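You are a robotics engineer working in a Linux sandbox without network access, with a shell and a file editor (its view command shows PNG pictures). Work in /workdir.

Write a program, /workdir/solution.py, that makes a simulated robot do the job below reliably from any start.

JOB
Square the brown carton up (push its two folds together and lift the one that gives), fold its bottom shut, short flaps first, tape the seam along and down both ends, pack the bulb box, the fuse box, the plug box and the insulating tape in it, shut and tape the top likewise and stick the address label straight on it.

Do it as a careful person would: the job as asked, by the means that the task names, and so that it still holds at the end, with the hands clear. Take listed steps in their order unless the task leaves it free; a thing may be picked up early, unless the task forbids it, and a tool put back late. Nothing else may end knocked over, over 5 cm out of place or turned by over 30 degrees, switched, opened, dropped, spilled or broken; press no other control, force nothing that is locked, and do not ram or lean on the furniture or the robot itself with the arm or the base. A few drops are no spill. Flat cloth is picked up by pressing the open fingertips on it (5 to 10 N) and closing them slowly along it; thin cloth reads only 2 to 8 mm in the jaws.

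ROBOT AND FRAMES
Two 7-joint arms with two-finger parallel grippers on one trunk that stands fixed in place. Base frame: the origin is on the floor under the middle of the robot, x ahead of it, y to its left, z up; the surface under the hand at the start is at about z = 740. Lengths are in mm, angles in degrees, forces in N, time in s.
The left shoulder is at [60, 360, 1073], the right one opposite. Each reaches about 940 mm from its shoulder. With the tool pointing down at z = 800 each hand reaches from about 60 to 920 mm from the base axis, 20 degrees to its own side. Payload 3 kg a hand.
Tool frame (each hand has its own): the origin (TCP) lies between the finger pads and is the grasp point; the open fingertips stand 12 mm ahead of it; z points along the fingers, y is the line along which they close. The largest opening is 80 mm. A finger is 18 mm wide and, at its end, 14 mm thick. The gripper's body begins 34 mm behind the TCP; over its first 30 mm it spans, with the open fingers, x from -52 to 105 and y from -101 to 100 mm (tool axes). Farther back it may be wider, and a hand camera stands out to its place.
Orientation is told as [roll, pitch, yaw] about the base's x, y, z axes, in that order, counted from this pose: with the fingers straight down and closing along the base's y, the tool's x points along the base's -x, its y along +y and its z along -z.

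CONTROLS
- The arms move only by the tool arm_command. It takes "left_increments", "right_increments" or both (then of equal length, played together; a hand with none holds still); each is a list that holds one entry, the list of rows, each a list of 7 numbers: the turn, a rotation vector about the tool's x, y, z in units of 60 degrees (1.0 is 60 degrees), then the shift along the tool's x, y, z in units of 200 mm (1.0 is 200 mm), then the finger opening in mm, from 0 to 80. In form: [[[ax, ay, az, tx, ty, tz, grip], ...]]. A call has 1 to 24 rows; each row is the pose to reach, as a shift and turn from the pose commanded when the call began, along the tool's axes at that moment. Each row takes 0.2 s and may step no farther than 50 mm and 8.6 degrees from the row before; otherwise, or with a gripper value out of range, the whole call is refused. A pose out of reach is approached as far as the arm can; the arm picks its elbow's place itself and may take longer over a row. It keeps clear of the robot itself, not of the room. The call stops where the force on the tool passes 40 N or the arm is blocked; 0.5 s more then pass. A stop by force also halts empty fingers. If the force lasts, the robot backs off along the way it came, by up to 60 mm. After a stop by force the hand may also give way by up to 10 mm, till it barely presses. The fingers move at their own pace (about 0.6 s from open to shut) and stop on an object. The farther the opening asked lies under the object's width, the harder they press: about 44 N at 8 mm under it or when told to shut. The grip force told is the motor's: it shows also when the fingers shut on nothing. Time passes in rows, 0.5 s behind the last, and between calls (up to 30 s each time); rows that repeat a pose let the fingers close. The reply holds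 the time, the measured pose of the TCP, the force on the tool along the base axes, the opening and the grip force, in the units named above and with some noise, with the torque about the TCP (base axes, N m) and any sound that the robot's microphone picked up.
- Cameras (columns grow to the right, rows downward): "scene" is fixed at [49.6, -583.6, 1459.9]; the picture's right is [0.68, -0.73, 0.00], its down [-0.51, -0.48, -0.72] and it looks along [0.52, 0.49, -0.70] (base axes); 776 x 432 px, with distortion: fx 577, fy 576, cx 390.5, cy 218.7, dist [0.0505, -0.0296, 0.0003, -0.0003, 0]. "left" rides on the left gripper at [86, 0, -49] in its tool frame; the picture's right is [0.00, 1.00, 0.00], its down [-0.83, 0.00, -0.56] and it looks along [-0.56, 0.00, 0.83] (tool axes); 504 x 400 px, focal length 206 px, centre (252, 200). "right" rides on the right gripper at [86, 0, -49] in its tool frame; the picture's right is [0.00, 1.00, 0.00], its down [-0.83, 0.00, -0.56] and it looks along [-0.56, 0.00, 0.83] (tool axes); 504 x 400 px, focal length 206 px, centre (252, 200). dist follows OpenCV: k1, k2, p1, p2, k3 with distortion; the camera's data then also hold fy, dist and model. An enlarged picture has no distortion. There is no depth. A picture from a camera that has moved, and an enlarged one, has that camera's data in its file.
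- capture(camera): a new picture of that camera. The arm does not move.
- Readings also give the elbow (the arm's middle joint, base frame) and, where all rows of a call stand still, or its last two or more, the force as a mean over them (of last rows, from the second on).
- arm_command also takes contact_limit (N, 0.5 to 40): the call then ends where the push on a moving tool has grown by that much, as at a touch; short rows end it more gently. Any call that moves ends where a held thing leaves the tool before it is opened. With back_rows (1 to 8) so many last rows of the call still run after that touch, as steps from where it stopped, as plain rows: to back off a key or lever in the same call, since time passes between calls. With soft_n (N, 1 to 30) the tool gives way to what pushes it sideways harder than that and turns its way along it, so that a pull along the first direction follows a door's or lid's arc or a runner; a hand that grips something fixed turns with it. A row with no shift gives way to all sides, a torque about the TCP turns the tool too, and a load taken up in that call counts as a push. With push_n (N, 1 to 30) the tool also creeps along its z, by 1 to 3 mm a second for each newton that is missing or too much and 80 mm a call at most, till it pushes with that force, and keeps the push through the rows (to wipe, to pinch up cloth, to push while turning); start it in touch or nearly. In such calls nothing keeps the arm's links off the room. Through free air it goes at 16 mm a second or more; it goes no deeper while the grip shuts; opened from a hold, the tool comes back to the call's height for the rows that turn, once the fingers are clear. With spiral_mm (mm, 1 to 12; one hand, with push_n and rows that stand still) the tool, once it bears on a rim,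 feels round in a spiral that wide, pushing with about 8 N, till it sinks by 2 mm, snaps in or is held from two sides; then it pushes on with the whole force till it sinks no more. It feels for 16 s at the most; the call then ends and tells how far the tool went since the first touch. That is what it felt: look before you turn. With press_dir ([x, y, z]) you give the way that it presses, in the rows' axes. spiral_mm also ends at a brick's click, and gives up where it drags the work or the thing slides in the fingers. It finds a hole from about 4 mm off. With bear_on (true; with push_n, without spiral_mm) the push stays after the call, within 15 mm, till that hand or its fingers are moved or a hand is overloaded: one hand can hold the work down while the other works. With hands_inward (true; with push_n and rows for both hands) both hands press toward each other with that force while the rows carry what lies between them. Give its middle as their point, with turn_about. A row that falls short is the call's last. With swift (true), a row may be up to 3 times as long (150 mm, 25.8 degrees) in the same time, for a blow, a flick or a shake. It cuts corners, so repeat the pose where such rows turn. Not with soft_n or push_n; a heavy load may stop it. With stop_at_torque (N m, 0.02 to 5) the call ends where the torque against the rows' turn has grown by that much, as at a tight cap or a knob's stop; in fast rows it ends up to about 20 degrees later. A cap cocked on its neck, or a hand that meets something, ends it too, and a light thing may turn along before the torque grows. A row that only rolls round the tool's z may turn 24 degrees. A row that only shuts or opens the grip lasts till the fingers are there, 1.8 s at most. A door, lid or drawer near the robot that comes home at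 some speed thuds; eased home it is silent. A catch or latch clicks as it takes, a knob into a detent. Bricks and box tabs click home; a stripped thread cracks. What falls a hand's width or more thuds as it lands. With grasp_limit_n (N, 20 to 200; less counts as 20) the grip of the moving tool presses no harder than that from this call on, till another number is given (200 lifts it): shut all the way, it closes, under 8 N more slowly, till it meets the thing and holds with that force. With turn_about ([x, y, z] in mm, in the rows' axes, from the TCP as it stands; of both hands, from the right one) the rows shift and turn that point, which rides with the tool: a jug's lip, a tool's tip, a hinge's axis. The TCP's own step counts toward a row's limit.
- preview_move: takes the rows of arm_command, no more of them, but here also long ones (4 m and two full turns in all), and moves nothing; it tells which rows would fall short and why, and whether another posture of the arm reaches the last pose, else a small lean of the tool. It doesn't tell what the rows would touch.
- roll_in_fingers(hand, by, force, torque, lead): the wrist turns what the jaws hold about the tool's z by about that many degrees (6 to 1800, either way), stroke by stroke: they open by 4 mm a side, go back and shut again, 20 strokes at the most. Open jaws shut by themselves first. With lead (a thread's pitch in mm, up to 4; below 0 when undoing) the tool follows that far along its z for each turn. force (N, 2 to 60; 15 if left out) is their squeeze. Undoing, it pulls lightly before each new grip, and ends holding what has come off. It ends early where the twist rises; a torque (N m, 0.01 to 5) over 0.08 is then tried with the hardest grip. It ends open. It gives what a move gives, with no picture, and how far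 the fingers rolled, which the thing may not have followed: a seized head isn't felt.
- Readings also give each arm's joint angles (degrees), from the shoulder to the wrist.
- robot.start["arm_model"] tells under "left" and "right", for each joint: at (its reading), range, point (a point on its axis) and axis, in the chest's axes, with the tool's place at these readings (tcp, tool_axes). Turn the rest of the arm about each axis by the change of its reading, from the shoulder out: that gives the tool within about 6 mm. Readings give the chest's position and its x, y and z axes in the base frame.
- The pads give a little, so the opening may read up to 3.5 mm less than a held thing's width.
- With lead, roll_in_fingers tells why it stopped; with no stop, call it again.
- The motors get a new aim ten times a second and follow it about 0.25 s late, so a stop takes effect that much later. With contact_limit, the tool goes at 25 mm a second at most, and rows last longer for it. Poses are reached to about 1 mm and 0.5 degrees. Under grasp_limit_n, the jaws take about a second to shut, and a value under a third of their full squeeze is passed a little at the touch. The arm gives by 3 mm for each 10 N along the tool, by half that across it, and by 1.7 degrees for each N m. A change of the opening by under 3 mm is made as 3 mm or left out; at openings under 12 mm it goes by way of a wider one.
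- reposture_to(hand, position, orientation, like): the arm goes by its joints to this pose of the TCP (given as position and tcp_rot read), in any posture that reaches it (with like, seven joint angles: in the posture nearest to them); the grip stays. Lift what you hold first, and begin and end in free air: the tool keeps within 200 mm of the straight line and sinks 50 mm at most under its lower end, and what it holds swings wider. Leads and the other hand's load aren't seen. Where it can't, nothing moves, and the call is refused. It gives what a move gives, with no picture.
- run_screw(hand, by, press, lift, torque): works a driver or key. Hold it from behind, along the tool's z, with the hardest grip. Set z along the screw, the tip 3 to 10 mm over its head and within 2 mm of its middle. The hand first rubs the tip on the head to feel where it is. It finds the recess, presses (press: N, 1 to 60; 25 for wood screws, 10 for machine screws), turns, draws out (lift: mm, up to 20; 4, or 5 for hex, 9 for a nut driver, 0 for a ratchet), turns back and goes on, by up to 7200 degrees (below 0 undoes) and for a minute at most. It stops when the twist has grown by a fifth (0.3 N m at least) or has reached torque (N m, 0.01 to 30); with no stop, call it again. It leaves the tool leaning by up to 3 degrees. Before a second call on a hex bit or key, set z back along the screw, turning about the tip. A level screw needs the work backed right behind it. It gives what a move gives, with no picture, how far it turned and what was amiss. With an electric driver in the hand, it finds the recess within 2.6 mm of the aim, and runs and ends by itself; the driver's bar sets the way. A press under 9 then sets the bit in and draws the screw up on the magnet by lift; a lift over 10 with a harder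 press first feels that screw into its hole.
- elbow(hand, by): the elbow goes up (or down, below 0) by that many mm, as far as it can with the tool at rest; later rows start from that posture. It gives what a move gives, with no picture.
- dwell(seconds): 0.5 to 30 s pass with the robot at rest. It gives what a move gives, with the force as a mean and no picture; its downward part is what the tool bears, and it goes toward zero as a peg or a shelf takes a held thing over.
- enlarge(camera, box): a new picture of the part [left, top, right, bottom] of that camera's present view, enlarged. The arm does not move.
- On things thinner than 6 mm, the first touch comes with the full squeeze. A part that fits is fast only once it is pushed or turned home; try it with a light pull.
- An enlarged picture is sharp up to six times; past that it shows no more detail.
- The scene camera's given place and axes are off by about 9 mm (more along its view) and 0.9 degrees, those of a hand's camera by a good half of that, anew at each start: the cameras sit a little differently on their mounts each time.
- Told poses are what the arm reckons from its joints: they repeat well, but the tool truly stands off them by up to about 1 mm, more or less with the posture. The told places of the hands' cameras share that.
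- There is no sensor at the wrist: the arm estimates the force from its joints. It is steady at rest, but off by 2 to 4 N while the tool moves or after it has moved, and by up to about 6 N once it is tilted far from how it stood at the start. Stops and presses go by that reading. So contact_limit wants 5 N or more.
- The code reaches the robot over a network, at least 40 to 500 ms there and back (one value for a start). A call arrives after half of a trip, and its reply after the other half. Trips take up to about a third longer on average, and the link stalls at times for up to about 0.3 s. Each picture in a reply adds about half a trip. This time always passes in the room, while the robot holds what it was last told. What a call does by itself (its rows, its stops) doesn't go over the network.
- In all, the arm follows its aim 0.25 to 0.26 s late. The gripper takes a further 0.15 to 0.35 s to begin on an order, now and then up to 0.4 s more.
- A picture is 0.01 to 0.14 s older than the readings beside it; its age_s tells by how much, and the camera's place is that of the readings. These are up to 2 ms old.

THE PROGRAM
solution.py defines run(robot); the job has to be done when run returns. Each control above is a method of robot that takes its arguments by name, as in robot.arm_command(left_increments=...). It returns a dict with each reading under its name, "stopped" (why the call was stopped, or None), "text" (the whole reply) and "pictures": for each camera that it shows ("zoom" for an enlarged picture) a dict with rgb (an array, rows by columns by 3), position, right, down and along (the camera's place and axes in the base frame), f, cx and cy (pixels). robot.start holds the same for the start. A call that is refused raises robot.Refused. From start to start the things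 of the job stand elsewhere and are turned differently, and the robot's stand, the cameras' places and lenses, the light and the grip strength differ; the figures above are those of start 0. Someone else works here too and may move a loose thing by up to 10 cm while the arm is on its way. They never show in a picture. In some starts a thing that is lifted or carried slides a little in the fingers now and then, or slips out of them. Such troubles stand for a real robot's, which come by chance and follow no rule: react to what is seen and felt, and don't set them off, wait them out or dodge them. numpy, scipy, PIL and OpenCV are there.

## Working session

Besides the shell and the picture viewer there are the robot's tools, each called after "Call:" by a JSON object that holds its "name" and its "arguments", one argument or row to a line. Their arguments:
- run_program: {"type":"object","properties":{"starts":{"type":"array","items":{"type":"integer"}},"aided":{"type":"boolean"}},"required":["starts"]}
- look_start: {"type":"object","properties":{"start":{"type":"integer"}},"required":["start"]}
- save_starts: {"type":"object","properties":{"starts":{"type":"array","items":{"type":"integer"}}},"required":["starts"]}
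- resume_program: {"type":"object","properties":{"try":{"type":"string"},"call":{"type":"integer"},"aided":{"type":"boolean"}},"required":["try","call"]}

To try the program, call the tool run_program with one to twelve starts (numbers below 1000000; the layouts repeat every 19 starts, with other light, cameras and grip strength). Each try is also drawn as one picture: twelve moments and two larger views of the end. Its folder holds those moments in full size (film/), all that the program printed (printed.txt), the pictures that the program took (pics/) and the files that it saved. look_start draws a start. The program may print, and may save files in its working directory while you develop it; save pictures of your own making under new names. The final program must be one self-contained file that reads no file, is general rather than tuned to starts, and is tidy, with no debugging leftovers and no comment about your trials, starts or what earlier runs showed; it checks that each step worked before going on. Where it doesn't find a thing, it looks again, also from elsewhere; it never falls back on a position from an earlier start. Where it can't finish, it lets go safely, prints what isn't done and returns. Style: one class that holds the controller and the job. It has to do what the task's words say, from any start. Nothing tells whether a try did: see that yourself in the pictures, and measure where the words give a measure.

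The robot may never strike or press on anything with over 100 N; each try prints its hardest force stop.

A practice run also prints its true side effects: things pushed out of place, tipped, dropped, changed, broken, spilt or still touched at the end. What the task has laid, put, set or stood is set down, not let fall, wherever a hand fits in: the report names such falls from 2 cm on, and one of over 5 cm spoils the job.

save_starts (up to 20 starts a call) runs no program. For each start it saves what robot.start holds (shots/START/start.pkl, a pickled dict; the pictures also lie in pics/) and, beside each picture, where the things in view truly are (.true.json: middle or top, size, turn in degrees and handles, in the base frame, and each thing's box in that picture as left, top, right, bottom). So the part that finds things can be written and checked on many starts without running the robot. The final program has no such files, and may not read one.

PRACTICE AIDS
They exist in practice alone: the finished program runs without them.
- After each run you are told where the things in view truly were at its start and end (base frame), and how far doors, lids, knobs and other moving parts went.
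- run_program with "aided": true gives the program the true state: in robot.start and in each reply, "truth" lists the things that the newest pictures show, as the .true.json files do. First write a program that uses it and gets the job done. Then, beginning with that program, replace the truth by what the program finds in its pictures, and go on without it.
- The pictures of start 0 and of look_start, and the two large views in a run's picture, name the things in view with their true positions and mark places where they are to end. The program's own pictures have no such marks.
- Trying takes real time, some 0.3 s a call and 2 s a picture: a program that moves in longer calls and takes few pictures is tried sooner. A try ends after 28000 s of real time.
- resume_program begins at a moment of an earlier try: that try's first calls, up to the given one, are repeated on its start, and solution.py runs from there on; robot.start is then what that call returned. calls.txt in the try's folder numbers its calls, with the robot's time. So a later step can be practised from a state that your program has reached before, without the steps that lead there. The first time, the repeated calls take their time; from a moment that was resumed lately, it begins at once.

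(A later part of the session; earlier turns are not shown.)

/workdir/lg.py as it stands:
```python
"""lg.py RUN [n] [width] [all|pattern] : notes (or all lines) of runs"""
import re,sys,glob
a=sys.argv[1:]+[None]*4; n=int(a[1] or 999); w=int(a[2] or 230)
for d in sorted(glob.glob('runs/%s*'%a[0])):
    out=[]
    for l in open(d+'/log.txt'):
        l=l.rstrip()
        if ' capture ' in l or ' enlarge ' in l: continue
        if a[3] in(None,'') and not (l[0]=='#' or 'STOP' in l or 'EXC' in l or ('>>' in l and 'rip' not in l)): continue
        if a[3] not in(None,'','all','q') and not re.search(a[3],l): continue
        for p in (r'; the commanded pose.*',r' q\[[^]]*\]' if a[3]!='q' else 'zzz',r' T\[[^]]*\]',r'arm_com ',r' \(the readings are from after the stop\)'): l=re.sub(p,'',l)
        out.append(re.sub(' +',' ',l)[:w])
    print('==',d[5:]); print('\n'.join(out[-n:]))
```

Call:
{"name": "run_program", "arguments": {
  "starts": [40,41,42,44,46,48,50,52,53,54],
  "aided": true
}}

```text
start 40: the program ran to its end; ended at 1477 s after 670 calls; force stops 0; side effects: none; picture: runs/090_start40/film.png
truly, at the start (base frame, mm): brown carton middle [506.0, -113.0, 742.0], turned -53.0 degrees; bulb box middle [365.0, 139.0, 760.0], turned -1.0 degrees; brown carton inside top [471.0, -140.0, 818.0], turned -53.0 degrees; fuse box middle [394.0, 218.0, 752.0], turned 35.0 degrees; plug box middle [495.0, 236.0, 760.0], turned 6.0 degrees; insulating tape middle [486.0, 127.0, 749.0], turned -88.0 degrees; address label middle [608.0, 143.0, 815.0], turned -88.0 degrees; brown carton back wall middle [597.0, -232.0, 751.0], turned to 178.0 degrees (shut 90.0, open 0.0); brown carton back bottom flap middle [526.0, -286.0, 751.0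], turned to 0.0 degrees (shut 90.0, open 0.0); brown carton left wall middle [485.0, -85.0, 748.0], turned to 2.0 degrees (shut 90.0, open 0.0); brown carton front bottom flap middle [436.0, -166.0, 742.0], turned to 0.0 degrees (shut 90.0, open 0.0); brown carton back top flap middle [668.0, -178.0, 751.0], turned to 0.0 degrees (shut 90.0, open 0.0); brown carton right bottom flap middle [551.0, -311.0, 744.0], turned to -0.0 degrees (shut 90.0, open 0.0); brown carton left bottom flap middle [417.0, -136.0, 748.0], turned to 0.0 degrees (shut 90.0, open 0.0); brown carton front top flap middle [577.0, -59.0, 742.0], turned to 0.0 degrees (shut 90.0, open 0.0); brown carton left top flap middle [552.0, -33.0, 748.0], turned to 0.0 degrees (shut 90.0, open 0.0)
truly, at the end (base frame, mm): brown carton middle [538.0, -43.0, 792.0], turned 30.0 degrees; bulb box middle [594.0, -134.0, 764.0], turned -59.0 degrees; fuse box middle [597.0, -137.0, 796.0], turned -59.0 degrees; plug box middle [558.0, -69.0, 763.0], turned 29.0 degrees; insulating tape middle [558.0, -72.0, 793.0], turned 57.0 degrees; address label middle [563.0, -76.0, 845.0], turned -60.0 degrees; red tape gun middle [499.0, -456.0, 769.0], turned 15.0 degrees
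truly, parts that move: brown carton back wall turns from 90 (shut) to 0 (open) degrees: 178 at the start, 46.1 to 178 on the way, 91.9 at the end; brown carton back bottom flap turns from 90 (shut) to 0 (open) degrees: 0 at the start, -0.2 to 90.4 on the way, 90 at the end; brown carton left wall turns from 90 (shut) to 0 (open) degrees: 2 at the start, 2 to 133.9 on the way, 88.1 at the end; brown carton front bottom flap turns from 90 (shut) to 0 (open) degrees: 0 at the start, 0 to 90.3 on the way, 90 at the end; brown carton back top flap turns from 90 (shut) to 0 (open) degrees: 0 at the start, -87.9 to 90.3 on the way, 90.3 at the end; brown carton right bottom flap turns from 90 (shut) to 0 (open) degrees: -0 at the start, -0.1 to 148 on the way, 89.7 at the end; brown carton left bottom flap turns from 90 (shut) to 0 (open) degrees: 0 at the start, 0 to 149.3 on the way, 89.7 at the end; brown carton front top flap turns from 90 (shut) to 0 (open) degrees: 0 at the start, -87.9 to 90.3 on the way, 90.3 at the end
Trouble: stopped in row 3 (right hand): the held thing left the tool; the commanded pose is now the measured one
Trouble: stopped (right hand): the held thing left the tool; the commanded pose is now the measured one

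start 41: the program ran to its end; ended at 1369 s after 628 calls; force stops 0; side effects: none; picture: runs/090_start41/film.png
truly, at the start (base frame, mm): brown carton middle [533.0, -130.0, 742.0], turned -90.0 degrees; bulb box middle [385.0, 41.0, 760.0], turned 112.0 degrees; brown carton inside top [488.0, -130.0, 818.0], turned -90.0 degrees; fuse box middle [397.0, 190.0, 752.0], turned -20.0 degrees; plug box middle [570.0, 162.0, 760.0], turned 89.0 degrees; insulating tape middle [552.0, 32.0, 749.0], turned -89.0 degrees; address label middle [658.0, 125.0, 815.0], turned -90.0 degrees; label feeder middle [684.0, 125.0, 777.0], turned -90.0 degrees; brown carton back top flap middle [622.0, -280.0, 751.0], turned to 0.0 degrees (shut 90.0, open 0.0); brown carton right top flap middle [618.0, -315.0, 744.0], turned to -0.0 degrees (shut 90.0, open 0.0); brown carton back wall middle [533.0, -280.0, 751.0], turned to 178.0 degrees (shut 90.0, open 0.0); brown carton right wall middle [533.0, -315.0, 744.0], turned to 2.0 degrees (shut 90.0, open 0.0); red tape gun middle [557.0, -531.0, 769.0], turned 10.0 degrees; brown carton left wall middle [533.0, -95.0, 748.0], turned to 2.0 degrees (shut 90.0, open 0.0); brown carton back bottom flap middle [444.0, -280.0, 751.0], turned to 0.0 degrees (shut 90.0, open 0.0); brown carton left bottom flap middle [448.0, -95.0, 748.0], turned to 0.0 degrees (shut 90.0, open 0.0)
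truly, at the end (base frame, mm): brown carton middle [522.0, -119.0, 792.0], turned 29.0 degrees; bulb box middle [579.0, -211.0, 764.0], turned 119.0 degrees; fuse box middle [580.0, -212.0, 796.0], turned -61.0 degrees; plug box middle [543.0, -147.0, 763.0], turned -150.0 degrees; insulating tape middle [545.0, -150.0, 793.0], turned 55.0 degrees; address label middle [552.0, -150.0, 845.0], turned -61.0 degrees; red tape gun middle [563.0, -527.0, 769.0], turned 9.0 degrees
truly, parts that move: brown carton back top flap turns from 90 (shut) to 0 (open) degrees: 0 at the start, -87.7 to 90.3 on the way, 90.3 at the end; brown carton right top flap turns from 90 (shut) to 0 (open) degrees: -0 at the start, -0 to 145.7 on the way, 89.9 at the end; brown carton back wall turns from 90 (shut) to 0 (open) degrees: 178 at the start, 45.8 to 178 on the way, 92.5 at the end; brown carton right wall turns from 90 (shut) to 0 (open) degrees: 2 at the start, 2 to 134.2 on the way, 87.5 at the end; brown carton left wall turns from 90 (shut) to 0 (open) degrees: 2 at the start, 2 to 134.2 on the way, 87.5 at the end; brown carton back bottom flap turns from 90 (shut) to 0 (open) degrees: 0 at the start, -0.1 to 90.3 on the way, 90 at the end; brown carton left bottom flap turns from 90 (shut) to 0 (open) degrees: 0 at the start, 0 to 147.7 on the way, 89.7 at the end; brown carton right bottom flap turns from 90 (shut) to 0 (open) degrees: -0 at the start, -0 to 148.3 on the way, 89.7 at the end

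start 42: the program ran to its end; ended at 1553 s after 623 calls; force stops 0; side effects: none; picture: runs/090_start42/film.png
truly, at the start (base frame, mm): brown carton middle [484.0, -167.0, 742.0], turned -72.0 degrees; bulb box middle [563.0, 40.0, 760.0], turned -148.0 degrees; brown carton inside top [441.0, -180.0, 818.0], turned -72.0 degrees; fuse box middle [430.0, 95.0, 752.0], turned -23.0 degrees; plug box middle [518.0, 166.0, 760.0], turned 86.0 degrees; insulating tape middle [663.0, -24.0, 749.0], turned -44.0 degrees; address label middle [665.0, 130.0, 815.0], turned -87.0 degrees; label feeder middle [691.0, 131.0, 777.0], turned -87.0 degrees; brown carton back bottom flap middle [445.0, -336.0, 751.0], turned to 0.0 degrees (shut 90.0, open 0.0); brown carton back wall middle [530.0, -309.0, 751.0], turned to 178.0 degrees (shut 90.0, open 0.0); brown carton front bottom flap middle [399.0, -194.0, 742.0], turned to 0.0 degrees (shut 90.0, open 0.0); brown carton left bottom flap middle [392.0, -159.0, 748.0], turned to 0.0 degrees (shut 90.0, open 0.0); brown carton left wall middle [473.0, -133.0, 748.0], turned to 2.0 degrees (shut 90.0, open 0.0); brown carton back top flap middle [614.0, -282.0, 751.0], turned to 0.0 degrees (shut 90.0, open 0.0); brown carton front top flap middle [568.0, -139.0, 742.0], turned to 0.0 degrees (shut 90.0, open 0.0); brown carton left top flap middle [554.0, -107.0, 748.0], turned to 0.0 degrees (shut 90.0, open 0.0)
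truly, at the end (base frame, mm): brown carton middle [504.0, -144.0, 792.0], turned 30.0 degrees; bulb box middle [559.0, -235.0, 764.0], turned 121.0 degrees; brown carton inside top [543.0, -210.0, 748.0], turned 30.0 degrees; fuse box middle [559.0, -234.0, 796.0], turned -60.0 degrees; plug box middle [522.0, -176.0, 763.0], turned -148.0 degrees; insulating tape middle [527.0, -183.0, 793.0], turned 19.0 degrees; address label middle [528.0, -176.0, 845.0], turned -60.0 degrees
truly, parts that move: brown carton back bottom flap turns from 90 (shut) to 0 (open) degrees: 0 at the start, -0.3 to 90.3 on the way, 90 at the end; brown carton back wall turns from 90 (shut) to 0 (open) degrees: 178 at the start, 45.7 to 178 on the way, 91.6 at the end; brown carton front bottom flap turns from 90 (shut) to 0 (open) degrees: 0 at the start, 0 to 90.3 on the way, 90 at the end; brown carton left bottom flap turns from 90 (shut) to 0 (open) degrees: 0 at the start, 0 to 147.7 on the way, 89.7 at the end; brown carton left wall turns from 90 (shut) to 0 (open) degrees: 2 at the start, 2 to 134.3 on the way, 88.4 at the end; brown carton back top flap turns from 90 (shut) to 0 (open) degrees: 0 at the start, -87.7 to 90.3 on the way, 90.2 at the end; brown carton front top flap turns from 90 (shut) to 0 (open) degrees: 0 at the start, -88.3 to 90.3 on the way, 90.3 at the end; brown carton left top flap turns from 90 (shut) to 0 (open) degrees: 0 at the start, 0 to 146.5 on the way, 90 at the end

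start 44: the program ran to its end; ended at 1551 s after 648 calls; force stops 0; side effects: none; picture: runs/090_start44/film.png
truly, at the start (base frame, mm): brown carton middle [387.0, -90.0, 742.0], turned -94.0 degrees; bulb box middle [397.0, 98.0, 760.0], turned 47.0 degrees; brown carton inside top [343.0, -87.0, 818.0], turned -94.0 degrees; fuse box middle [360.0, 204.0, 752.0], turned 7.0 degrees; plug box middle [449.0, 198.0, 760.0], turned 91.0 degrees; insulating tape middle [556.0, 58.0, 749.0], turned -54.0 degrees; address label middle [544.0, 194.0, 815.0], turned -80.0 degrees; label feeder middle [570.0, 199.0, 777.0], turned -80.0 degrees; carton leaflet middle [786.0, -145.0, 873.0], turned -94.0 degrees; box file middle [813.0, 165.0, 890.0], turned -88.0 degrees; brown carton front top flap middle [476.0, -97.0, 742.0], turned to 0.0 degrees (shut 90.0, open 0.0); brown carton back top flap middle [464.0, -247.0, 751.0], turned to 0.0 degrees (shut 90.0, open 0.0); brown carton left top flap middle [474.0, -62.0, 748.0], turned to 0.0 degrees (shut 90.0, open 0.0); brown carton right top flap middle [458.0, -281.0, 744.0], turned to -0.0 degrees (shut 90.0, open 0.0); brown carton left wall middle [390.0, -55.0, 748.0], turned to 2.0 degrees (shut 90.0, open 0.0); brown carton back wall middle [376.0, -240.0, 751.0], turned to 178.0 degrees (shut 90.0, open 0.0)
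truly, at the end (base frame, mm): brown carton middle [438.0, -134.0, 792.0], turned 40.0 degrees; brown carton inside top [488.0, -193.0, 748.0], turned 40.0 degrees; plug box middle [463.0, -156.0, 763.0], turned -141.0 degrees; insulating tape middle [458.0, -157.0, 793.0], turned 3.0 degrees; address label middle [468.0, -162.0, 845.0], turned -50.0 degrees; red tape gun middle [511.0, -482.0, 769.0], turned 9.0 degrees; brown carton left top flap middle [432.0, -239.0, 839.0], turned to 90.0 degrees (shut 90.0, open 0.0)
truly, parts that move: brown carton front top flap turns from 90 (shut) to 0 (open) degrees: 0 at the start, -86.1 to 90.3 on the way, 90.3 at the end; brown carton back top flap turns from 90 (shut) to 0 (open) degrees: 0 at the start, -88 to 90.3 on the way, 90.3 at the end; brown carton left top flap turns from 90 (shut) to 0 (open) degrees: 0 at the start, 0 to 147.3 on the way, 90 at the end; brown carton right top flap turns from 90 (shut) to 0 (open) degrees: -0 at the start, -0 to 147.4 on the way, 90 at the end; brown carton left wall turns from 90 (shut) to 0 (open) degrees: 2 at the start, 2 to 133.9 on the way, 88.7 at the end; brown carton back wall turns from 90 (shut) to 0 (open) degrees: 178 at the start, 46.1 to 178 on the way, 91.3 at the end; brown carton right wall turns from 90 (shut) to 0 (open) degrees: 2 at the start, 2 to 133.9 on the way, 88.7 at the end; brown carton back bottom flap turns from 90 (shut) to 0 (open) degrees: 0 at the start, -0.1 to 90.4 on the way, 90 at the end

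start 46: the program ran to its end; ended at 1699 s after 702 calls; force stops 0; side effects: none; picture: runs/090_start46/film.png
truly, at the start (base frame, mm): brown carton middle [521.0, -150.0, 742.0], turned -77.0 degrees; bulb box middle [446.0, 64.0, 760.0], turned -59.0 degrees; brown carton inside top [478.0, -160.0, 818.0], turned -77.0 degrees; fuse box middle [413.0, 178.0, 752.0], turned -68.0 degrees; plug box middle [539.0, 159.0, 760.0], turned 160.0 degrees; insulating tape middle [549.0, 32.0, 749.0], turned -160.0 degrees; address label middle [661.0, 60.0, 815.0], turned -80.0 degrees; label feeder middle [686.0, 65.0, 777.0], turned -80.0 degrees; brown carton back wall middle [556.0, -296.0, 751.0], turned to 178.0 degrees (shut 90.0, open 0.0); brown carton back top flap middle [642.0, -275.0, 751.0], turned to 0.0 degrees (shut 90.0, open 0.0); brown carton back bottom flap middle [469.0, -316.0, 751.0], turned to 0.0 degrees (shut 90.0, open 0.0); brown carton left top flap middle [596.0, -96.0, 748.0], turned to 0.0 degrees (shut 90.0, open 0.0); brown carton left wall middle [513.0, -116.0, 748.0], turned to 2.0 degrees (shut 90.0, open 0.0); red tape gun middle [547.0, -526.0, 769.0], turned 16.0 degrees; brown carton left bottom flap middle [430.0, -135.0, 748.0], turned to 0.0 degrees (shut 90.0, open 0.0); brown carton front top flap middle [607.0, -129.0, 742.0], turned to 0.0 degrees (shut 90.0, open 0.0)
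truly, at the end (base frame, mm): brown carton middle [523.0, -92.0, 792.0], turned 29.0 degrees; bulb box middle [579.0, -180.0, 764.0], turned -62.0 degrees; fuse box middle [581.0, -183.0, 796.0], turned -62.0 degrees; plug box middle [543.0, -116.0, 763.0], turned 30.0 degrees; insulating tape middle [544.0, -118.0, 793.0], turned -8.0 degrees; address label middle [550.0, -122.0, 845.0], turned -61.0 degrees; red tape gun middle [552.0, -522.0, 769.0], turned 15.0 degrees
truly, parts that move: brown carton back wall turns from 90 (shut) to 0 (open) degrees: 178 at the start, 45.9 to 178 on the way, 92.5 at the end; brown carton back top flap turns from 90 (shut) to 0 (open) degrees: 0 at the start, -87.6 to 90.3 on the way, 90.2 at the end; brown carton back bottom flap turns from 90 (shut) to 0 (open) degrees: 0 at the start, 0 to 90.3 on the way, 90 at the end; brown carton left top flap turns from 90 (shut) to 0 (open) degrees: 0 at the start, 0 to 146.1 on the way, 89.9 at the end; brown carton left wall turns from 90 (shut) to 0 (open) degrees: 2 at the start, 2 to 134.1 on the way, 87.5 at the end; brown carton left bottom flap turns from 90 (shut) to 0 (open) degrees: 0 at the start, 0 to 146.9 on the way, 89.7 at the end; brown carton front top flap turns from 90 (shut) to 0 (open) degrees: 0 at the start, -86.1 to 90.3 on the way, 90.2 at the end; brown carton front bottom flap turns from 90 (shut) to 0 (open) degrees: 0 at the start, 0 to 90.2 on the way, 90 at the end
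Trouble: stopped in row 4 (right hand): the held thing left the tool; the commanded pose is now the measured one
Trouble: stopped (right hand): the held thing left the tool; the commanded pose is now the measured one

start 48: the program ran to its end; ended at 1477 s after 609 calls; force stops 0; side effects: none; picture: runs/090_start48/film.png
truly, at the start (base frame, mm): brown carton middle [612.0, -171.0, 742.0], turned -101.0 degrees; bulb box middle [487.0, 34.0, 760.0], turned 12.0 degrees; brown carton inside top [568.0, -163.0, 818.0], turned -101.0 degrees; fuse box middle [443.0, 124.0, 752.0], turned -75.0 degrees; plug box middle [573.0, 118.0, 760.0], turned -128.0 degrees; insulating tape middle [587.0, 5.0, 749.0], turned 146.0 degrees; address label middle [708.0, 75.0, 815.0], turned -90.0 degrees; brown carton back wall middle [583.0, -318.0, 751.0], turned to 178.0 degrees (shut 90.0, open 0.0); brown carton back bottom flap middle [496.0, -301.0, 751.0], turned to 0.0 degrees (shut 90.0, open 0.0); brown carton right wall middle [576.0, -353.0, 744.0], turned to 2.0 degrees (shut 90.0, open 0.0); brown carton right bottom flap middle [493.0, -337.0, 744.0], turned to -0.0 degrees (shut 90.0, open 0.0); brown carton back top flap middle [670.0, -336.0, 751.0], turned to 0.0 degrees (shut 90.0, open 0.0); brown carton front bottom flap middle [525.0, -154.0, 742.0], turned to 0.0 degrees (shut 90.0, open 0.0); brown carton right top flap middle [660.0, -369.0, 744.0], turned to -0.0 degrees (shut 90.0, open 0.0); brown carton left wall middle [619.0, -137.0, 748.0], turned to 2.0 degrees (shut 90.0, open 0.0); brown carton left bottom flap middle [535.0, -121.0, 748.0], turned to 0.0 degrees (shut 90.0, open 0.0)
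truly, at the end (base frame, mm): brown carton middle [478.0, -139.0, 792.0], turned 37.0 degrees; bulb box middle [545.0, -221.0, 764.0], turned -53.0 degrees; brown carton inside top [524.0, -200.0, 748.0], turned 37.0 degrees; fuse box middle [546.0, -223.0, 796.0], turned -53.0 degrees; plug box middle [503.0, -164.0, 763.0], turned 35.0 degrees; insulating tape middle [503.0, -166.0, 793.0], turned -62.0 degrees; address label middle [508.0, -169.0, 845.0], turned -53.0 degrees
truly, parts that move: brown carton back wall turns from 90 (shut) to 0 (open) degrees: 178 at the start, 46.5 to 178 on the way, 92.1 at the end; brown carton back bottom flap turns from 90 (shut) to 0 (open) degrees: 0 at the start, -0.3 to 90.4 on the way, 90 at the end; brown carton right wall turns from 90 (shut) to 0 (open) degrees: 2 at the start, 2 to 133.5 on the way, 87.9 at the end; brown carton right bottom flap turns from 90 (shut) to 0 (open) degrees: -0 at the start, -0 to 150.4 on the way, 89.7 at the end; brown carton back top flap turns from 90 (shut) to 0 (open) degrees: 0 at the start, -88.8 to 90.3 on the way, 90.2 at the end; brown carton front bottom flap turns from 90 (shut) to 0 (open) degrees: 0 at the start, 0 to 90.2 on the way, 90 at the end; brown carton right top flap turns from 90 (shut) to 0 (open) degrees: -0 at the start, -0 to 145.4 on the way, 90.1 at the end; brown carton left wall turns from 90 (shut) to 0 (open) degrees: 2 at the start, 2 to 133.5 on the way, 87.9 at the end
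The label sits 7 degrees askew.

start 50: the program ran to its end; ended at 1408 s after 618 calls; force stops 0; side effects: none; picture: runs/090_start50/film.png
truly, at the start (base frame, mm): brown carton middle [424.0, -189.0, 742.0], turned -104.0 degrees; bulb box middle [297.0, 30.0, 760.0], turned -114.0 degrees; brown carton inside top [381.0, -178.0, 818.0], turned -104.0 degrees; fuse box middle [392.0, 141.0, 752.0], turned 32.0 degrees; plug box middle [387.0, 53.0, 760.0], turned 161.0 degrees; insulating tape middle [622.0, -60.0, 749.0], turned -52.0 degrees; address label middle [575.0, 74.0, 815.0], turned -79.0 degrees; brown carton back top flap middle [475.0, -355.0, 751.0], turned to 0.0 degrees (shut 90.0, open 0.0); label feeder middle [601.0, 79.0, 777.0], turned -79.0 degrees; box file middle [813.0, 65.0, 890.0], turned -88.0 degrees; brown carton back wall middle [389.0, -334.0, 751.0], turned to 178.0 degrees (shut 90.0, open 0.0); red tape gun middle [515.0, -551.0, 769.0], turned 25.0 degrees; brown carton front top flap middle [511.0, -210.0, 742.0], turned to 0.0 degrees (shut 90.0, open 0.0); brown carton left top flap middle [515.0, -175.0, 748.0], turned to 0.0 degrees (shut 90.0, open 0.0); brown carton back bottom flap middle [302.0, -313.0, 751.0], turned to 0.0 degrees (shut 90.0, open 0.0); brown carton left wall middle [433.0, -154.0, 748.0], turned to 2.0 degrees (shut 90.0, open 0.0)
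truly, at the end (base frame, mm): brown carton middle [582.0, -272.0, 792.0], turned -145.0 degrees; bulb box middle [519.0, -187.0, 764.0], turned 124.0 degrees; brown carton inside top [539.0, -208.0, 748.0], turned -145.0 degrees; fuse box middle [517.0, -183.0, 796.0], turned -56.0 degrees; plug box middle [560.0, -247.0, 763.0], turned -147.0 degrees; insulating tape middle [562.0, -248.0, 793.0], turned 164.0 degrees; address label middle [521.0, -176.0, 845.0], turned -55.0 degrees; red tape gun middle [523.0, -545.0, 769.0], turned 27.0 degrees; brown carton right top flap middle [475.0, -251.0, 839.0], turned to 90.0 degrees (shut 90.0, open 0.0)
truly, parts that move: brown carton back top flap turns from 90 (shut) to 0 (open) degrees: 0 at the start, -87.3 to 90.3 on the way, 90.3 at the end; brown carton back wall turns from 90 (shut) to 0 (open) degrees: 178 at the start, 46.1 to 178 on the way, 92.4 at the end; brown carton front top flap turns from 90 (shut) to 0 (open) degrees: 0 at the start, -87.4 to 90.3 on the way, 90.3 at the end; brown carton left top flap turns from 90 (shut) to 0 (open) degrees: 0 at the start, 0 to 146.4 on the way, 90 at the end; brown carton back bottom flap turns from 90 (shut) to 0 (open) degrees: 0 at the start, -0.1 to 90.3 on the way, 90 at the end; brown carton left wall turns from 90 (shut) to 0 (open) degrees: 2 at the start, 2 to 133.9 on the way, 87.6 at the end; brown carton front bottom flap turns from 90 (shut) to 0 (open) degrees: 0 at the start, 0 to 90.3 on the way, 90 at the end; brown carton left bottom flap turns from 90 (shut) to 0 (open) degrees: 0 at the start, 0 to 148.2 on the way, 89.7 at the end

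start 52: the program ran to its end; ended at 1033 s after 565 calls; force stops 0; side effects: none; picture: runs/090_start52/film.png
truly, at the start (base frame, mm): bulb box middle [343.0, 160.0, 760.0], turned -4.0 degrees; brown carton inside top [520.0, 24.0, 818.0], turned 177.0 degrees; fuse box middle [312.0, 276.0, 752.0], turned -47.0 degrees; plug box middle [444.0, 294.0, 760.0], turned -137.0 degrees; insulating tape middle [453.0, 160.0, 749.0], turned 90.0 degrees; address label middle [558.0, 225.0, 815.0], turned -90.0 degrees; brown carton front top flap middle [513.0, -109.0, 742.0], turned to 0.0 degrees (shut 90.0, open 0.0); brown carton left top flap middle [548.0, -107.0, 748.0], turned to 0.0 degrees (shut 90.0, open 0.0); brown carton left wall middle [553.0, -23.0, 748.0], turned to 2.0 degrees (shut 90.0, open 0.0); brown carton back top flap middle [363.0, -101.0, 751.0], turned to 0.0 degrees (shut 90.0, open 0.0); label feeder middle [584.0, 225.0, 777.0], turned -90.0 degrees; brown carton back wall middle [368.0, -12.0, 751.0], turned to 178.0 degrees (shut 90.0, open 0.0); brown carton left bottom flap middle [557.0, 62.0, 748.0], turned to 0.0 degrees (shut 90.0, open 0.0); brown carton front bottom flap middle [523.0, 68.0, 742.0], turned to 0.0 degrees (shut 90.0, open 0.0); brown carton back bottom flap middle [373.0, 76.0, 751.0], turned to 0.0 degrees (shut 90.0, open 0.0); brown carton right bottom flap middle [338.0, 74.0, 744.0], turned to -0.0 degrees (shut 90.0, open 0.0)
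truly, at the end (base frame, mm): brown carton middle [541.0, -77.0, 792.0], turned -1.0 degrees; bulb box middle [541.0, -184.0, 764.0], turned -91.0 degrees; fuse box middle [540.0, -185.0, 796.0], turned 89.0 degrees; plug box middle [444.0, 294.0, 760.0], turned -137.0 degrees; insulating tape middle [453.0, 160.0, 749.0], turned 90.0 degrees; address label middle [558.0, 225.0, 815.0], turned -90.0 degrees; red tape gun middle [458.0, -428.0, 769.0], turned 9.0 degrees
truly, parts that move: brown carton front top flap turns from 90 (shut) to 0 (open) degrees: 0 at the start, -86.6 to 2.6 on the way, -50.7 at the end; brown carton left top flap turns from 90 (shut) to 0 (open) degrees: 0 at the start, 0 to 0 on the way, 0 at the end; brown carton left wall turns from 90 (shut) to 0 (open) degrees: 2 at the start, 2 to 133.6 on the way, 87.9 at the end; brown carton back top flap turns from 90 (shut) to 0 (open) degrees: 0 at the start, -87.8 to 0.9 on the way, -51.5 at the end; brown carton back wall turns from 90 (shut) to 0 (open) degrees: 178 at the start, 46.4 to 178 on the way, 92.1 at the end; brown carton left bottom flap turns from 90 (shut) to 0 (open) degrees: 0 at the start, 0 to 149.6 on the way, 89.9 at the end; brown carton front bottom flap turns from 90 (shut) to 0 (open) degrees: 0 at the start, 0 to 90.3 on the way, 90.2 at the end; brown carton back bottom flap turns from 90 (shut) to 0 (open) degrees: 0 at the start, -0.2 to 90.4 on the way, 90.2 at the end
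Not done: packing the plug box, packing the insulating tape, raising the flaps, folding the short top flaps, folding the long top flaps, taping the top, sticking the label on, putting the tape gun back.

start 53: the program ran to its end; ended at 1329 s after 652 calls; force stops 0; side effects: none; picture: runs/090_start53/film.png
truly, at the start (base frame, mm): bulb box middle [330.0, 7.0, 760.0], turned -36.0 degrees; brown carton inside top [383.0, -186.0, 818.0], turned -83.0 degrees; fuse box middle [395.0, 105.0, 752.0], turned -99.0 degrees; plug box middle [560.0, 116.0, 760.0], turned -168.0 degrees; insulating tape middle [430.0, 17.0, 749.0], turned 88.0 degrees; address label middle [575.0, -6.0, 815.0], turned -111.0 degrees; box file middle [813.0, 65.0, 890.0], turned -88.0 degrees; brown carton back wall middle [445.0, -329.0, 751.0], turned to 178.0 degrees (shut 90.0, open 0.0); brown carton back top flap middle [533.0, -319.0, 751.0], turned to 0.0 degrees (shut 90.0, open 0.0); brown carton right wall middle [449.0, -364.0, 744.0], turned to 2.0 degrees (shut 90.0, open 0.0); brown carton back bottom flap middle [356.0, -340.0, 751.0], turned to 0.0 degrees (shut 90.0, open 0.0); brown carton right top flap middle [533.0, -354.0, 744.0], turned to -0.0 degrees (shut 90.0, open 0.0); brown carton right bottom flap middle [364.0, -374.0, 744.0], turned to -0.0 degrees (shut 90.0, open 0.0); brown carton left wall middle [423.0, -145.0, 748.0], turned to 2.0 degrees (shut 90.0, open 0.0); brown carton front top flap middle [515.0, -170.0, 742.0], turned to 0.0 degrees (shut 90.0, open 0.0); brown carton front bottom flap middle [339.0, -191.0, 742.0], turned to 0.0 degrees (shut 90.0, open 0.0)
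truly, at the end (base frame, mm): brown carton middle [534.0, -328.0, 792.0], turned -133.0 degrees; bulb box middle [453.0, -258.0, 764.0], turned -44.0 degrees; fuse box middle [451.0, -257.0, 796.0], turned 137.0 degrees; plug box middle [510.0, -312.0, 763.0], turned -133.0 degrees; insulating tape middle [509.0, -309.0, 793.0], turned 105.0 degrees; address label middle [452.0, -252.0, 845.0], turned -43.0 degrees; brown carton right top flap middle [424.0, -331.0, 839.0], turned to 90.0 degrees (shut 90.0, open 0.0); brown carton right wall middle [399.0, -360.0, 792.0], turned to 87.7 degrees (shut 90.0, open 0.0); red tape gun middle [524.0, -573.0, 769.0], turned 10.0 degrees; brown carton front top flap middle [506.0, -302.0, 843.0], turned to 90.3 degrees (shut 90.0, open 0.0); brown carton back top flap middle [445.0, -254.0, 843.0], turned to 90.2 degrees (shut 90.0, open 0.0)
truly, parts that move: brown carton back wall turns from 90 (shut) to 0 (open) degrees: 178 at the start, 46 to 178 on the way, 92.3 at the end; brown carton back top flap turns from 90 (shut) to 0 (open) degrees: 0 at the start, -87.8 to 90.2 on the way, 90.2 at the end; brown carton right wall turns from 90 (shut) to 0 (open) degrees: 2 at the start, 2 to 134 on the way, 87.7 at the end; brown carton back bottom flap turns from 90 (shut) to 0 (open) degrees: 0 at the start, -0.2 to 90.3 on the way, 90 at the end; brown carton right top flap turns from 90 (shut) to 0 (open) degrees: -0 at the start, -0 to 148.3 on the way, 90 at the end; brown carton right bottom flap turns from 90 (shut) to 0 (open) degrees: -0 at the start, -0 to 148.7 on the way, 89.7 at the end; brown carton left wall turns from 90 (shut) to 0 (open) degrees: 2 at the start, 2 to 134 on the way, 87.7 at the end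; brown carton front top flap turns from 90 (shut) to 0 (open) degrees: 0 at the start, -86.9 to 90.3 on the way, 90.3 at the end
The label sits 17 degrees askew.

start 54: the program ran to its end; ended at 1372 s after 674 calls; force stops 0; side effects: none; picture: runs/090_start54/film.png
truly, at the start (base frame, mm): brown carton middle [476.0, -148.0, 742.0], turned -96.0 degrees; bulb box middle [393.0, 10.0, 760.0], turned -4.0 degrees; brown carton inside top [431.0, -143.0, 818.0], turned -96.0 degrees; fuse box middle [368.0, 87.0, 752.0], turned -72.0 degrees; plug box middle [477.0, 128.0, 760.0], turned 150.0 degrees; insulating tape middle [503.0, 10.0, 749.0], turned 90.0 degrees; address label middle [608.0, 75.0, 815.0], turned -90.0 degrees; label feeder middle [634.0, 75.0, 777.0], turned -90.0 degrees; box file middle [863.0, 65.0, 890.0], turned -88.0 degrees; brown carton back top flap middle [548.0, -307.0, 751.0], turned to 0.0 degrees (shut 90.0, open 0.0); brown carton back wall middle [459.0, -297.0, 751.0], turned to 178.0 degrees (shut 90.0, open 0.0); brown carton right top flap middle [540.0, -341.0, 744.0], turned to -0.0 degrees (shut 90.0, open 0.0); brown carton right wall middle [455.0, -332.0, 744.0], turned to 2.0 degrees (shut 90.0, open 0.0); brown carton front top flap middle [564.0, -158.0, 742.0], turned to 0.0 degrees (shut 90.0, open 0.0); brown carton left top flap middle [564.0, -123.0, 748.0], turned to 0.0 degrees (shut 90.0, open 0.0); brown carton left wall middle [480.0, -113.0, 748.0], turned to 2.0 degrees (shut 90.0, open 0.0)
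truly, at the end (base frame, mm): brown carton middle [488.0, -175.0, 792.0], turned 31.0 degrees; brown carton inside top [529.0, -240.0, 748.0], turned 31.0 degrees; plug box middle [511.0, -201.0, 763.0], turned -148.0 degrees; insulating tape middle [511.0, -202.0, 793.0], turned -151.0 degrees; address label middle [518.0, -203.0, 845.0], turned -58.0 degrees; red tape gun middle [511.0, -578.0, 769.0], turned 10.0 degrees; brown carton left top flap middle [467.0, -277.0, 839.0], turned to 90.0 degrees (shut 90.0, open 0.0); brown carton left wall middle [435.0, -298.0, 792.0], turned to 88.1 degrees (shut 90.0, open 0.0)
truly, parts that move: brown carton back top flap turns from 90 (shut) to 0 (open) degrees: 0 at the start, -87.5 to 90.3 on the way, 90.3 at the end; brown carton back wall turns from 90 (shut) to 0 (open) degrees: 178 at the start, 46 to 178 on the way, 91.9 at the end; brown carton right top flap turns from 90 (shut) to 0 (open) degrees: -0 at the start, -0 to 145.2 on the way, 90 at the end; brown carton right wall turns from 90 (shut) to 0 (open) degrees: 2 at the start, 2 to 134 on the way, 88.1 at the end; brown carton front top flap turns from 90 (shut) to 0 (open) degrees: 0 at the start, -86.8 to 90.3 on the way, 90.3 at the end; brown carton left top flap turns from 90 (shut) to 0 (open) degrees: 0 at the start, 0 to 146.7 on the way, 90 at the end; brown carton left wall turns from 90 (shut) to 0 (open) degrees: 2 at the start, 2 to 134 on the way, 88.1 at the end; brown carton back bottom flap turns from 90 (shut) to 0 (open) degrees: 0 at the start, -0.1 to 90.3 on the way, 90 at the end
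```

```bash
cd /workdir; sort -k3 -n mem.txt | tail -1; sort -k4 -n mem.txt | tail -1; for s in 40 41 42 44 46 48 50 53 54; do echo "== $s: $(grep -a '^# tape' runs/090_start$s/log.txt | tr '\n' ' ')"; grep -a '^#' runs/090_start$s/log.txt | grep -aE '^# (again [a-z ]+\[|LETGO|RETRACE|FAIL|NOT OK|label|RIGHT)' | cut -c1-130; done; grep -a '^#' runs/090_start52/log.txt | sed -n '/PHASE 8/,$p' | cut -c1-150 | head -50
```

```text
== 40: # tape 1 True 3 # tape -1 True 3 # tape 1 True 3 # tape -1 True 3 
# FAIL RuntimeError('stopped in row 3 (right hand): the held thing left the tool; the commanded pose is now the measured one') tap
# LETGO ('right', 'tape gun')
# again tape gun [477.7 -531.5 27.7] 0 tilt 0 q0.61 err [0.5 0.5 0.7] 
# FAIL RuntimeError('stopped (right hand): the held thing left the tool; the commanded pose is now the measured one') tape:1864/re
# LETGO ('right', 'tape gun')
# again tape gun [424.5 -439.4 -3.2] 0 tilt 0 q0.44 err [1.6 -0.3 0.8] 
# label [0.2 35.5 0.5] true [1.7 36.5 0.1] [563.0, -76.0, 845.0]
== 41: # tape 1 True 3 # tape -1 True 3 # tape 1 True 3 # tape -1 True 3 
# RETRACE
# again insulating tape [478.3 69.4 4.3] (54, 54, 19) tilt 0 q0.39 err [1.3 0.4 -0 ] 
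# label [6.6 35 0.1] true [6.1 34.5 -0.2] [552.0, -150.0, 845.0]
== 42: # tape 1 True 3 # tape -1 True 3 # tape 1 True 3 # tape -1 True 3 
# label [1.5 37.1 0.6] true [-0.6 36.4 0.2] [528.0, -176.0, 845.0]
== 44: # tape 1 True 3 # tape -1 True 3 # tape 1 True 3 # tape -1 True 3 
# RETRACE
# again plug box [389.3 175.1 89.7] (60, 52, 40) tilt 0 q0.47 err [0.3 1.1 -0.3] 
# label [0.5 36.1 0.2] true [-0.2 36.6 0.4] [468.0, -162.0, 845.0]
== 46: # tape 1 True 3 # tape -1 True 3 # tape 1 True 3 # tape -1 True 3 
# RETRACE
# again plug box [438.4 -70.8 -232.4] (60, 52, 40) tilt 0 q0.63 err [-0.6 0.2 -0.4] 
# FAIL RuntimeError('stopped in row 4 (right hand): the held thing left the tool; the commanded pose is now the measured one') pac
# LETGO ('right', 'plug box')
# again plug box [405.3 11.3 -3.7] (60, 52, 40) tilt 0 q0.58 err [0.3 0.3 0.3] 
# FAIL RuntimeError('stopped (right hand): the held thing left the tool; the commanded pose is now the measured one') tape:1864/re
# LETGO ('right', 'tape gun')
# again tape gun [547.6 -571.4 15.2] 0 tilt 0 q0.44 err [1.6 3.4 1.2] 
# label [5.1 38 -0.1] true [5.5 37 -0.5] [550.0, -122.0, 846.0]
== 48: # tape 1 True 3 # tape -1 True 3 # tape 1 True 3 # tape -1 True 3 
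# label [-30.1 39 7.4] true [-30.3 41.2 7.3] [507.0, -169.0, 846.0]
== 50: # tape 1 True 3 # tape -1 True 3 # tape 1 True 3 # tape -1 True 3 
# label [-10.7 38.8 4.6] true [-11.9 38.3 4.8] [521.0, -176.0, 845.0]
== 53: # tape 1 True 3 # tape -1 True 3 # tape 1 True 3 # tape -1 True 3 
# RETRACE
# again bulb box [397.9 -54.3 -35.1] (85, 40, 40) tilt 0 q0.56 err [-0.1 -0.3 -0.1] 
# label [-57.2 40.3 17.1] true [-58.4 39.8 16.9] [452.0, -252.0, 845.0]
== 54: # tape 1 True 3 # tape -1 True 3 # tape 1 True 3 # tape -1 True 3 
# RETRACE
# again plug box [477.8 128 -210.3] (60, 52, 40) tilt 0 q0.66 err [0.8 0 -0.3] 
# label [-0.4 38.5 2.2] true [-2.4 38.1 2.4] [518.0, -203.0, 845.0]
# PHASE 8 tipping it upright
# station [544 -152.3 0 ]
# carton upright [539.2 -153.1 -1 ] moved [-4.8 -0.9 -1 ] err [-3.3 0.9 0 ] skew -1.7 [-0 3 1 1] up0.74 W88/92/88 F1/1/1/0 z792.0 tilt90
# PHASE 9 spreading the flaps
# carton upright [540.7 -153.5 -1.1] moved [1.5 -0.3 -0.2] err [-1.3 0.5 -0.1] skew -1.6 [-51 3 -49 -0] up0.79 up0.49 W88/92/- F-51/1/-52/0 z792.0 til
# PHASE 10 packing the bulb box
# near bulb box 3.2 [341.3 157.5 -4.1] err [-1.7 -2.5 -0.1] q0.55
# inside bulb box True [0.9 -30.5 764 ] True
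# PHASE 11 packing the fuse box
# near fuse box 1.8 [311.6 277.2 -46.7] err [-0.4 1.2 0.3] q0.27
# inside fuse box True [-0 -31.5 796 ] True
# PHASE 12 packing the plug box
# near plug box 0.5 [443.9 294.4 42.6] err [-0.1 0.4 -0.4] q0.18
# RETRACE
# again plug box
# inside plug box False [-105.6 445.5 760 ] True
# again plug box [443.2 294.7 43.2] (60, 52, 40) tilt 0 q0.42 err [-0.8 0.7 0.2] 
# near plug box 1.1 [444 294.1 42.4] err [-0 0.1 -0.6] q0.17
# RETRACE
# again plug box
# inside plug box False [-105.6 445.5 760 ] True
# again plug box [443.4 294.4 43.1] (60, 52, 40) tilt 0 q0.46 err [-0.6 0.4 0.1] 
# near plug box 1.0 [444.3 294.2 42.5] err [0.3 0.2 -0.5] q0.23
# RETRACE
# again plug box
# inside plug box False [-105.6 445.5 760 ] True
# again plug box [443.1 294.6 43.2] (60, 52, 40) tilt 0 q0.42 err [-0.9 0.6 0.2] 
# near plug box 1.0 [443.7 294 43.8] err [-0.3 -0 0.8] q0.22
# RETRACE
# again plug box
# inside plug box False [-105.6 445.5 760 ] True
# again plug box [443.1 294.7 43.2] (60, 52, 40) tilt 0 q0.46 err [-0.9 0.7 0.2] 
# NOT OK
# PHASE 12 packing the plug box
# near plug box 1.1 [443.9 294 43.6] err [-0.1 0 0.6] q0.20
# RETRACE
# again plug box
# inside plug box False [-105.6 445.5 760 ] True
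# again plug box [443.4 294.6 43.1] (60, 52, 40) tilt 0 q0.46 err [-0.6 0.6 0.1] 
# near plug box 1.1 [443.9 293.9 44.1] err [-0.1 -0.1 1.1] q0.22
# RETRACE
# again plug box
# inside plug box False [-105.6 445.5 760 ] True
# again plug box [443.2 294.5 43.3] (60, 52, 40) tilt 0 q0.46 err [-0.8 0.5 0.3] 
# near plug box 1.1 [444.2 294.2 42.6] err [0.2 0.2 -0.4] q0.23
# RETRACE
# again plug box
# inside plug box False [-105.6 445.5 760 ] True
# again plug box [443.5 294.6 43.2] (60, 52, 40) tilt 0 q0.45 err [-0.5 0.6 0.2] 
# near plug box 1.0 [444.2 294.1 42.3] err [0.2 0.1 -0.7] q0.23sort: cannot read: mem.txt: No such file or directory
sort: cannot read: mem.txt: No such file or directory
```

```bash
cd /workdir; python3 lg.py 090_start52 2000 200 all | sed -n '/PHASE 12/,$p' | head -22; echo; for s in 53 48 42; do python3 lg.py 090_start$s 2000 210 all | sed -n '/PHASE 18/,/^# label \[/p' | sed 's/|l \[[^|]*g0 |r/|r/' | head -40; done
```

```text
# PHASE 12 packing the plug box
371 repostu t798 |l [447 292 974] [0 25 -47] F[-1 1 -2] w79.9 g0
372 repostu t800 |r [485 -431 1083] [-8 14 41] F[-1 0 0] w57.2 g0
373 repostu t801 |r [330 -559 1129] [0 0 0] F[1 1 0] w57.2 g0
374 t803 |l [448 291 886] [0 25 -47] F[0 2 0] w79.9 g0
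# near plug box 0.5 [443.9 294.4 42.6] err [-0.1 0.4 -0.4] q0.18
376 t804 |l [447 291 811] [0 25 -47] F[0 3 -1] w79.9 g0
377 t806 {'contact_limit': 9} STOP stopped in row 4 (left hand): the force on the tool changed by as much as was asked
378 t807 {'contact_limit': 12} STOP stopped in row 4 (left hand): the force on the tool changed by as much as was asked
# RETRACE
379 t810 |l [447 291 795] [0 24 -47] F[-1 3 5] w79.9 g0 |r [329 -560 1129] [0 0 0] F[0 2 0] w57.2 g0
380 t812 |l [449 289 975] [0 26 -47] F[0 2 -2] w79.9 g0 |r [330 -560 1129] [0 0 0] F[0 2 0] w57.2 g0
# again plug box
381 repostu t813 |l [461 288 1033] [0 29 -20] F[0 1 -1] w79.9 g0
382 t814 |l [461 288 1034] [0 29 -20] F[0 0 -1] w79.9 g0
# inside plug box False [-105.6 445.5 760 ] True
# again plug box [443.2 294.7 43.2] (60, 52, 40) tilt 0 q0.42 err [-0.8 0.7 0.2]
385 repostu t817 |l [446 292 975] [0 25 -47] F[-1 1 0] w79.9 g0
386 t818 |l [446 291 886] [0 25 -47] F[-1 1 -1] w79.9 g0
# near plug box 1.1 [444 294.1 42.4] err [-0 0.1 -0.6] q0.17
388 t819 |l [447 291 811] [0 25 -48] F[-1 1 -1] w79.9 g0
389 t821 {'contact_limit': 9} STOP stopped in row 4 (left hand): the force on the tool changed by as much as was asked

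# PHASE 18 sticking the label on
587 repostu t1221 |l [514 375 1094] [26 20 -45] F[-2 0 0] w79.7 g0
588 repostu t1222 |l [483 -4 988] [30 31 -104] F[-1 1 -1] w79.7 g0
589 repostu t1224 |r [395 -489 1044] [20 13 0] F[2 2 1] w79.9 g0
590 repostu t1226 |r [330 -560 1130] [0 0 0] F[3 2 -1] w79.9 g0
591 t1228 |l [484 -3 988] [30 31 -104] F[0 -1 0] w79.7 g0
# near label 0.3 [575.5 -5.8 -21.3] err [0.5 0.2 -0.3] q0.62
593 repostu t1230 |l [513 378 1094] [26 20 -45] F[-1 -1 0] w79.7 g0
594 repostu t1232 |l [331 560 1130] [0 0 0] F[0 0 0] w79.7 g0
595 repostu t1234 |r [464 -469 1100] [-4 30 73] F[1 1 1] w79.9 g0
596 repostu t1236 |r [550 -248 1035] [37 34 171] F[-1 2 0] w79.9 g0
597 repostu t1238 |r [467 37 932] [52 0 -111] F[0 2 -1] w79.9 g0
598 t1242 |r [481 31 826] [52 0 -111] F[-1 2 -1] w29.5 g0
599 t1245 |r [527 13 822] [52 0 -111] F[-3 4 -1] w29.5 g0
600 t1246 |r [530 12 835] [52 0 -111] F[-4 3 -3] w29.8 g1
601 t1248 |r [532 11 836] [52 0 -111] F[1 2 1] w0.2 g35
602 t1252 |r [546 5 885] [52 0 -111] F[-2 3 -3] w0.2 g35
603 t1254 |r [546 6 972] [52 0 -111] F[-1 2 -2] w0.2 g35
604 repostu t1256 |r [512 -12 960] [36 9 -134] F[0 1 -1] w0.2 g35
605 repostu t1257 |r [483 -16 960] [18 13 -160] F[0 1 -1] w0.2 g35
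606 repostu t1259 |r [464 -13 971] [1 8 173] F[2 2 0] w0.2 g35
607 repostu t1260 |r [457 -8 990] [-11 -4 147] F[1 0 -2] w0.2 g35
608 repostu t1261 |r [460 -11 1014] [-15 -21 122] F[1 0 -1] w0.2 g35
609 repostu t1262 |r [469 -23 1036] [-7 -38 93] F[3 0 -1] w0.2 g35
610 repostu t1264 |r [499 -72 1043] [14 -46 48] F[2 2 -2] w0.2 g35
611 repostu t1265 |r [516 -131 1038] [39 -40 2] F[2 2 -1] w0.2 g35
612 repostu t1266 |r [512 -190 1023] [51 -22 -32] F[2 3 -1] w0.2 g36
613 repostu t1268 |r [488 -236 1002] [52 0 -60] F[1 2 -2] w0.2 g36
614 t1271 |r [488 -236 932] [52 0 -60] F[1 2 -1] w0.2 g36
615 t1276 |r [471 -245 874] [40 0 -60] F[2 1 0] w0.2 g35
616 t1277 |r [471 -245 874] [40 0 -60] F[3 1 0] w0.2 g35
617 t1279 |r [471 -245 874] [40 0 -60] F[2 1 1] w12.2 g0
618 t1282 |r [449 -258 899] [40 0 -60] F[2 2 -3] w12.2 g0
619 t1284 |r [422 -274 963] [40 0 -60] F[1 2 -3] w12.2 g0
620 repostu t1286 |r [508 -211 1027] [46 -16 -28] F[1 1 -2] w12.2 g0
621 repostu t1288 |r [523 -157 1043] [32 -22 10] F[3 1 -2] w12.2 g0
622 repostu t1290 |r [512 -171 1024] [14 -8 43] F[2 1 0] w12.2 g0
623 repostu t1291 |r [521 -259 1021] [0 19 60] F[0 1 1] w12.2 g0
624 t1293 |r [522 -259 1022] [0 19 60] F[0 1 0] w79.4 g0
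# label [-57.2 40.3 17.1] true [-58.4 39.8 16.9] [452.0, -252.0, 845.0]
# PHASE 18 sticking the label on
556 repostu t1368 |l [546 437 1105] [26 17 -45] F[-1 -1 0] w79.9 g0
557 repostu t1370 |l [615 78 989] [29 31 -104] F[0 -1 0] w79.9 g0
558 repostu t1372 |r [416 -460 1048] [22 12 0] F[0 1 -1] w79.9 g0
559 repostu t1374 |r [330 -560 1130] [0 0 0] F[-2 -1 -1] w79.9 g0
560 t1376 |l [614 78 988] [29 31 -104] F[-1 0 -1] w79.9 g0
# near label 0.6 [706.5 75.3 0.2] err [-1.5 0.3 0.2] q0.53
562 repostu t1379 |l [614 78 964] [47 19 -92] F[-3 -2 0] w79.9 g0
563 repostu t1381 |l [590 74 932] [52 0 -90] F[-1 -2 0] w79.9 g0
564 t1384 |l [605 75 826] [52 0 -90] F[0 0 -1] w30.4 g0
565 t1387 |l [654 75 822] [52 0 -90] F[1 -2 -2] w30.4 g0
566 t1389 |l [659 75 835] [52 0 -90] F[-1 -2 -2] w30.4 g0
567 t1391 |l [660 75 836] [52 0 -90] F[3 -4 -2] w0.3 g21
568 t1395 |l [675 76 885] [52 0 -90] F[1 -2 -2] w0.3 g21
569 t1398 |l [675 75 972] [52 0 -90] F[0 -2 -2] w0.3 g21
570 repostu t1400 |l [650 -58 1000] [56 -3 -74] F[-2 -1 -2] w0.3 g21
571 repostu t1402 |l [519 -168 1002] [52 0 -60] F[-1 -1 -2] w0.3 g21
572 t1406 |l [520 -168 932] [52 0 -60] F[0 -1 0] w0.3 g21
573 t1411 |l [502 -178 874] [40 0 -60] F[-3 -2 0] w0.3 g21
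574 t1412 |l [502 -178 874] [40 0 -60] F[-2 -2 0] w0.3 g21
575 t1414 |l [502 -178 874] [40 0 -60] F[-3 -2 0] w12.5 g0
576 t1418 |l [480 -190 899] [40 0 -60] F[-2 -2 0] w12.5 g0
577 t1420 |l [454 -205 963] [40 0 -60] F[0 -2 -2] w12.5 g0
578 repostu t1423 |l [579 293 1118] [29 9 -25] F[-2 -1 1] w12.5 g0
579 repostu t1425 |l [329 560 1130] [0 0 0] F[1 -3 -1] w12.5 g0
580 repostu t1428 |r [484 -433 1108] [-5 12 27] F[-3 1 2] w79.9 g0
581 repostu t1429 |r [552 -191 1022] [0 19 60] F[0 1 2] w79.9 g0
582 t1431 |r [553 -192 1021] [0 19 60] F[-3 1 3] w79.9 g0
# label [-30.1 39 7.4] true [-30.3 41.2 7.3] [507.0, -169.0, 846.0]
# PHASE 18 sticking the label on
563 repostu t1426 |l [509 412 1086] [-20 5 21] F[-1 -1 0] w80.0 g0
564 repostu t1428 |l [615 208 989] [-29 31 44] F[0 -1 1] w80.0 g0
565 repostu t1430 |r [410 -468 1047] [22 12 0] F[2 -3 -2] w80.0 g0
566 repostu t1432 |r [330 -560 1130] [0 0 0] F[0 -2 -2] w80.0 g0
567 t1434 |l [616 208 988] [-29 31 44] F[-2 0 1] w80.0 g0
# near label 1.7 [665.8 129.4 2.6] err [0.8 -0.6 -0.4] q0.67
569 repostu t1437 |l [582 238 942] [-5 8 25] F[-1 0 0] w80.0 g0
570 repostu t1439 |l [586 240 936] [18 -8 -7] F[0 1 -2] w80.0 g0
571 repostu t1442 |l [587 192 941] [39 -10 -46] F[-2 1 -2] w80.0 g0
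572 repostu t1444 |l [549 124 932] [52 0 -87] F[1 1 -2] w80.0 g0
573 t1447 |l [564 124 825] [52 0 -87] F[-1 -2 -4] w30.1 g0
574 t1450 |l [614 127 822] [52 0 -87] F[-4 -1 -3] w30.1 g0
575 t1452 |l [617 127 834] [52 0 -87] F[-5 1 -3] w30.4 g1
576 t1454 |l [620 128 836] [52 0 -87] F[0 1 0] w0.2 g42
577 t1458 |l [635 128 884] [52 0 -87] F[0 -1 -4] w0.2 g42
578 t1462 |l [634 128 972] [52 0 -87] F[-1 0 -4] w0.2 g42
579 repostu t1464 |l [642 49 1024] [62 1 -84] F[-1 -1 -4] w0.2 g42
580 repostu t1465 |l [618 -28 1080] [71 -1 -79] F[-1 1 -2] w0.2 g42
581 repostu t1467 |l [589 -110 1052] [63 -4 -69] F[0 2 -2] w0.2 g42
582 repostu t1469 |l [512 -186 1002] [52 0 -60] F[0 1 -2] w0.2 g42
583 t1472 |l [513 -186 932] [52 0 -60] F[-1 0 -2] w0.2 g42
584 t1478 |l [495 -195 874] [40 0 -60] F[-3 0 -1] w0.2 g42
585 t1479 |l [495 -195 874] [40 0 -60] F[-3 1 -1] w0.2 g42
586 t1482 |l [495 -195 874] [40 0 -60] F[-1 0 0] w12.4 g0
587 t1485 |l [472 -208 898] [40 0 -60] F[-1 0 -4] w12.4 g0
588 t1488 |l [446 -223 964] [40 0 -60] F[0 0 -3] w12.4 g0
589 repostu t1491 |l [584 282 1122] [29 9 -25] F[0 2 -3] w12.4 g0
590 repostu t1494 |l [330 560 1129] [0 0 0] F[-1 1 -2] w12.4 g0
591 repostu t1497 |r [477 -438 1105] [-5 12 27] F[1 -1 -2] w80.0 g0
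592 repostu t1499 |r [545 -210 1020] [0 20 60] F[1 -2 -2] w80.0 g0
593 t1501 |r [545 -210 1021] [0 19 60] F[1 -3 0] w80.0 g0
# label [1.5 37.1 0.6] true [-0.6 36.4 0.2] [528.0, -176.0, 845.0]
```

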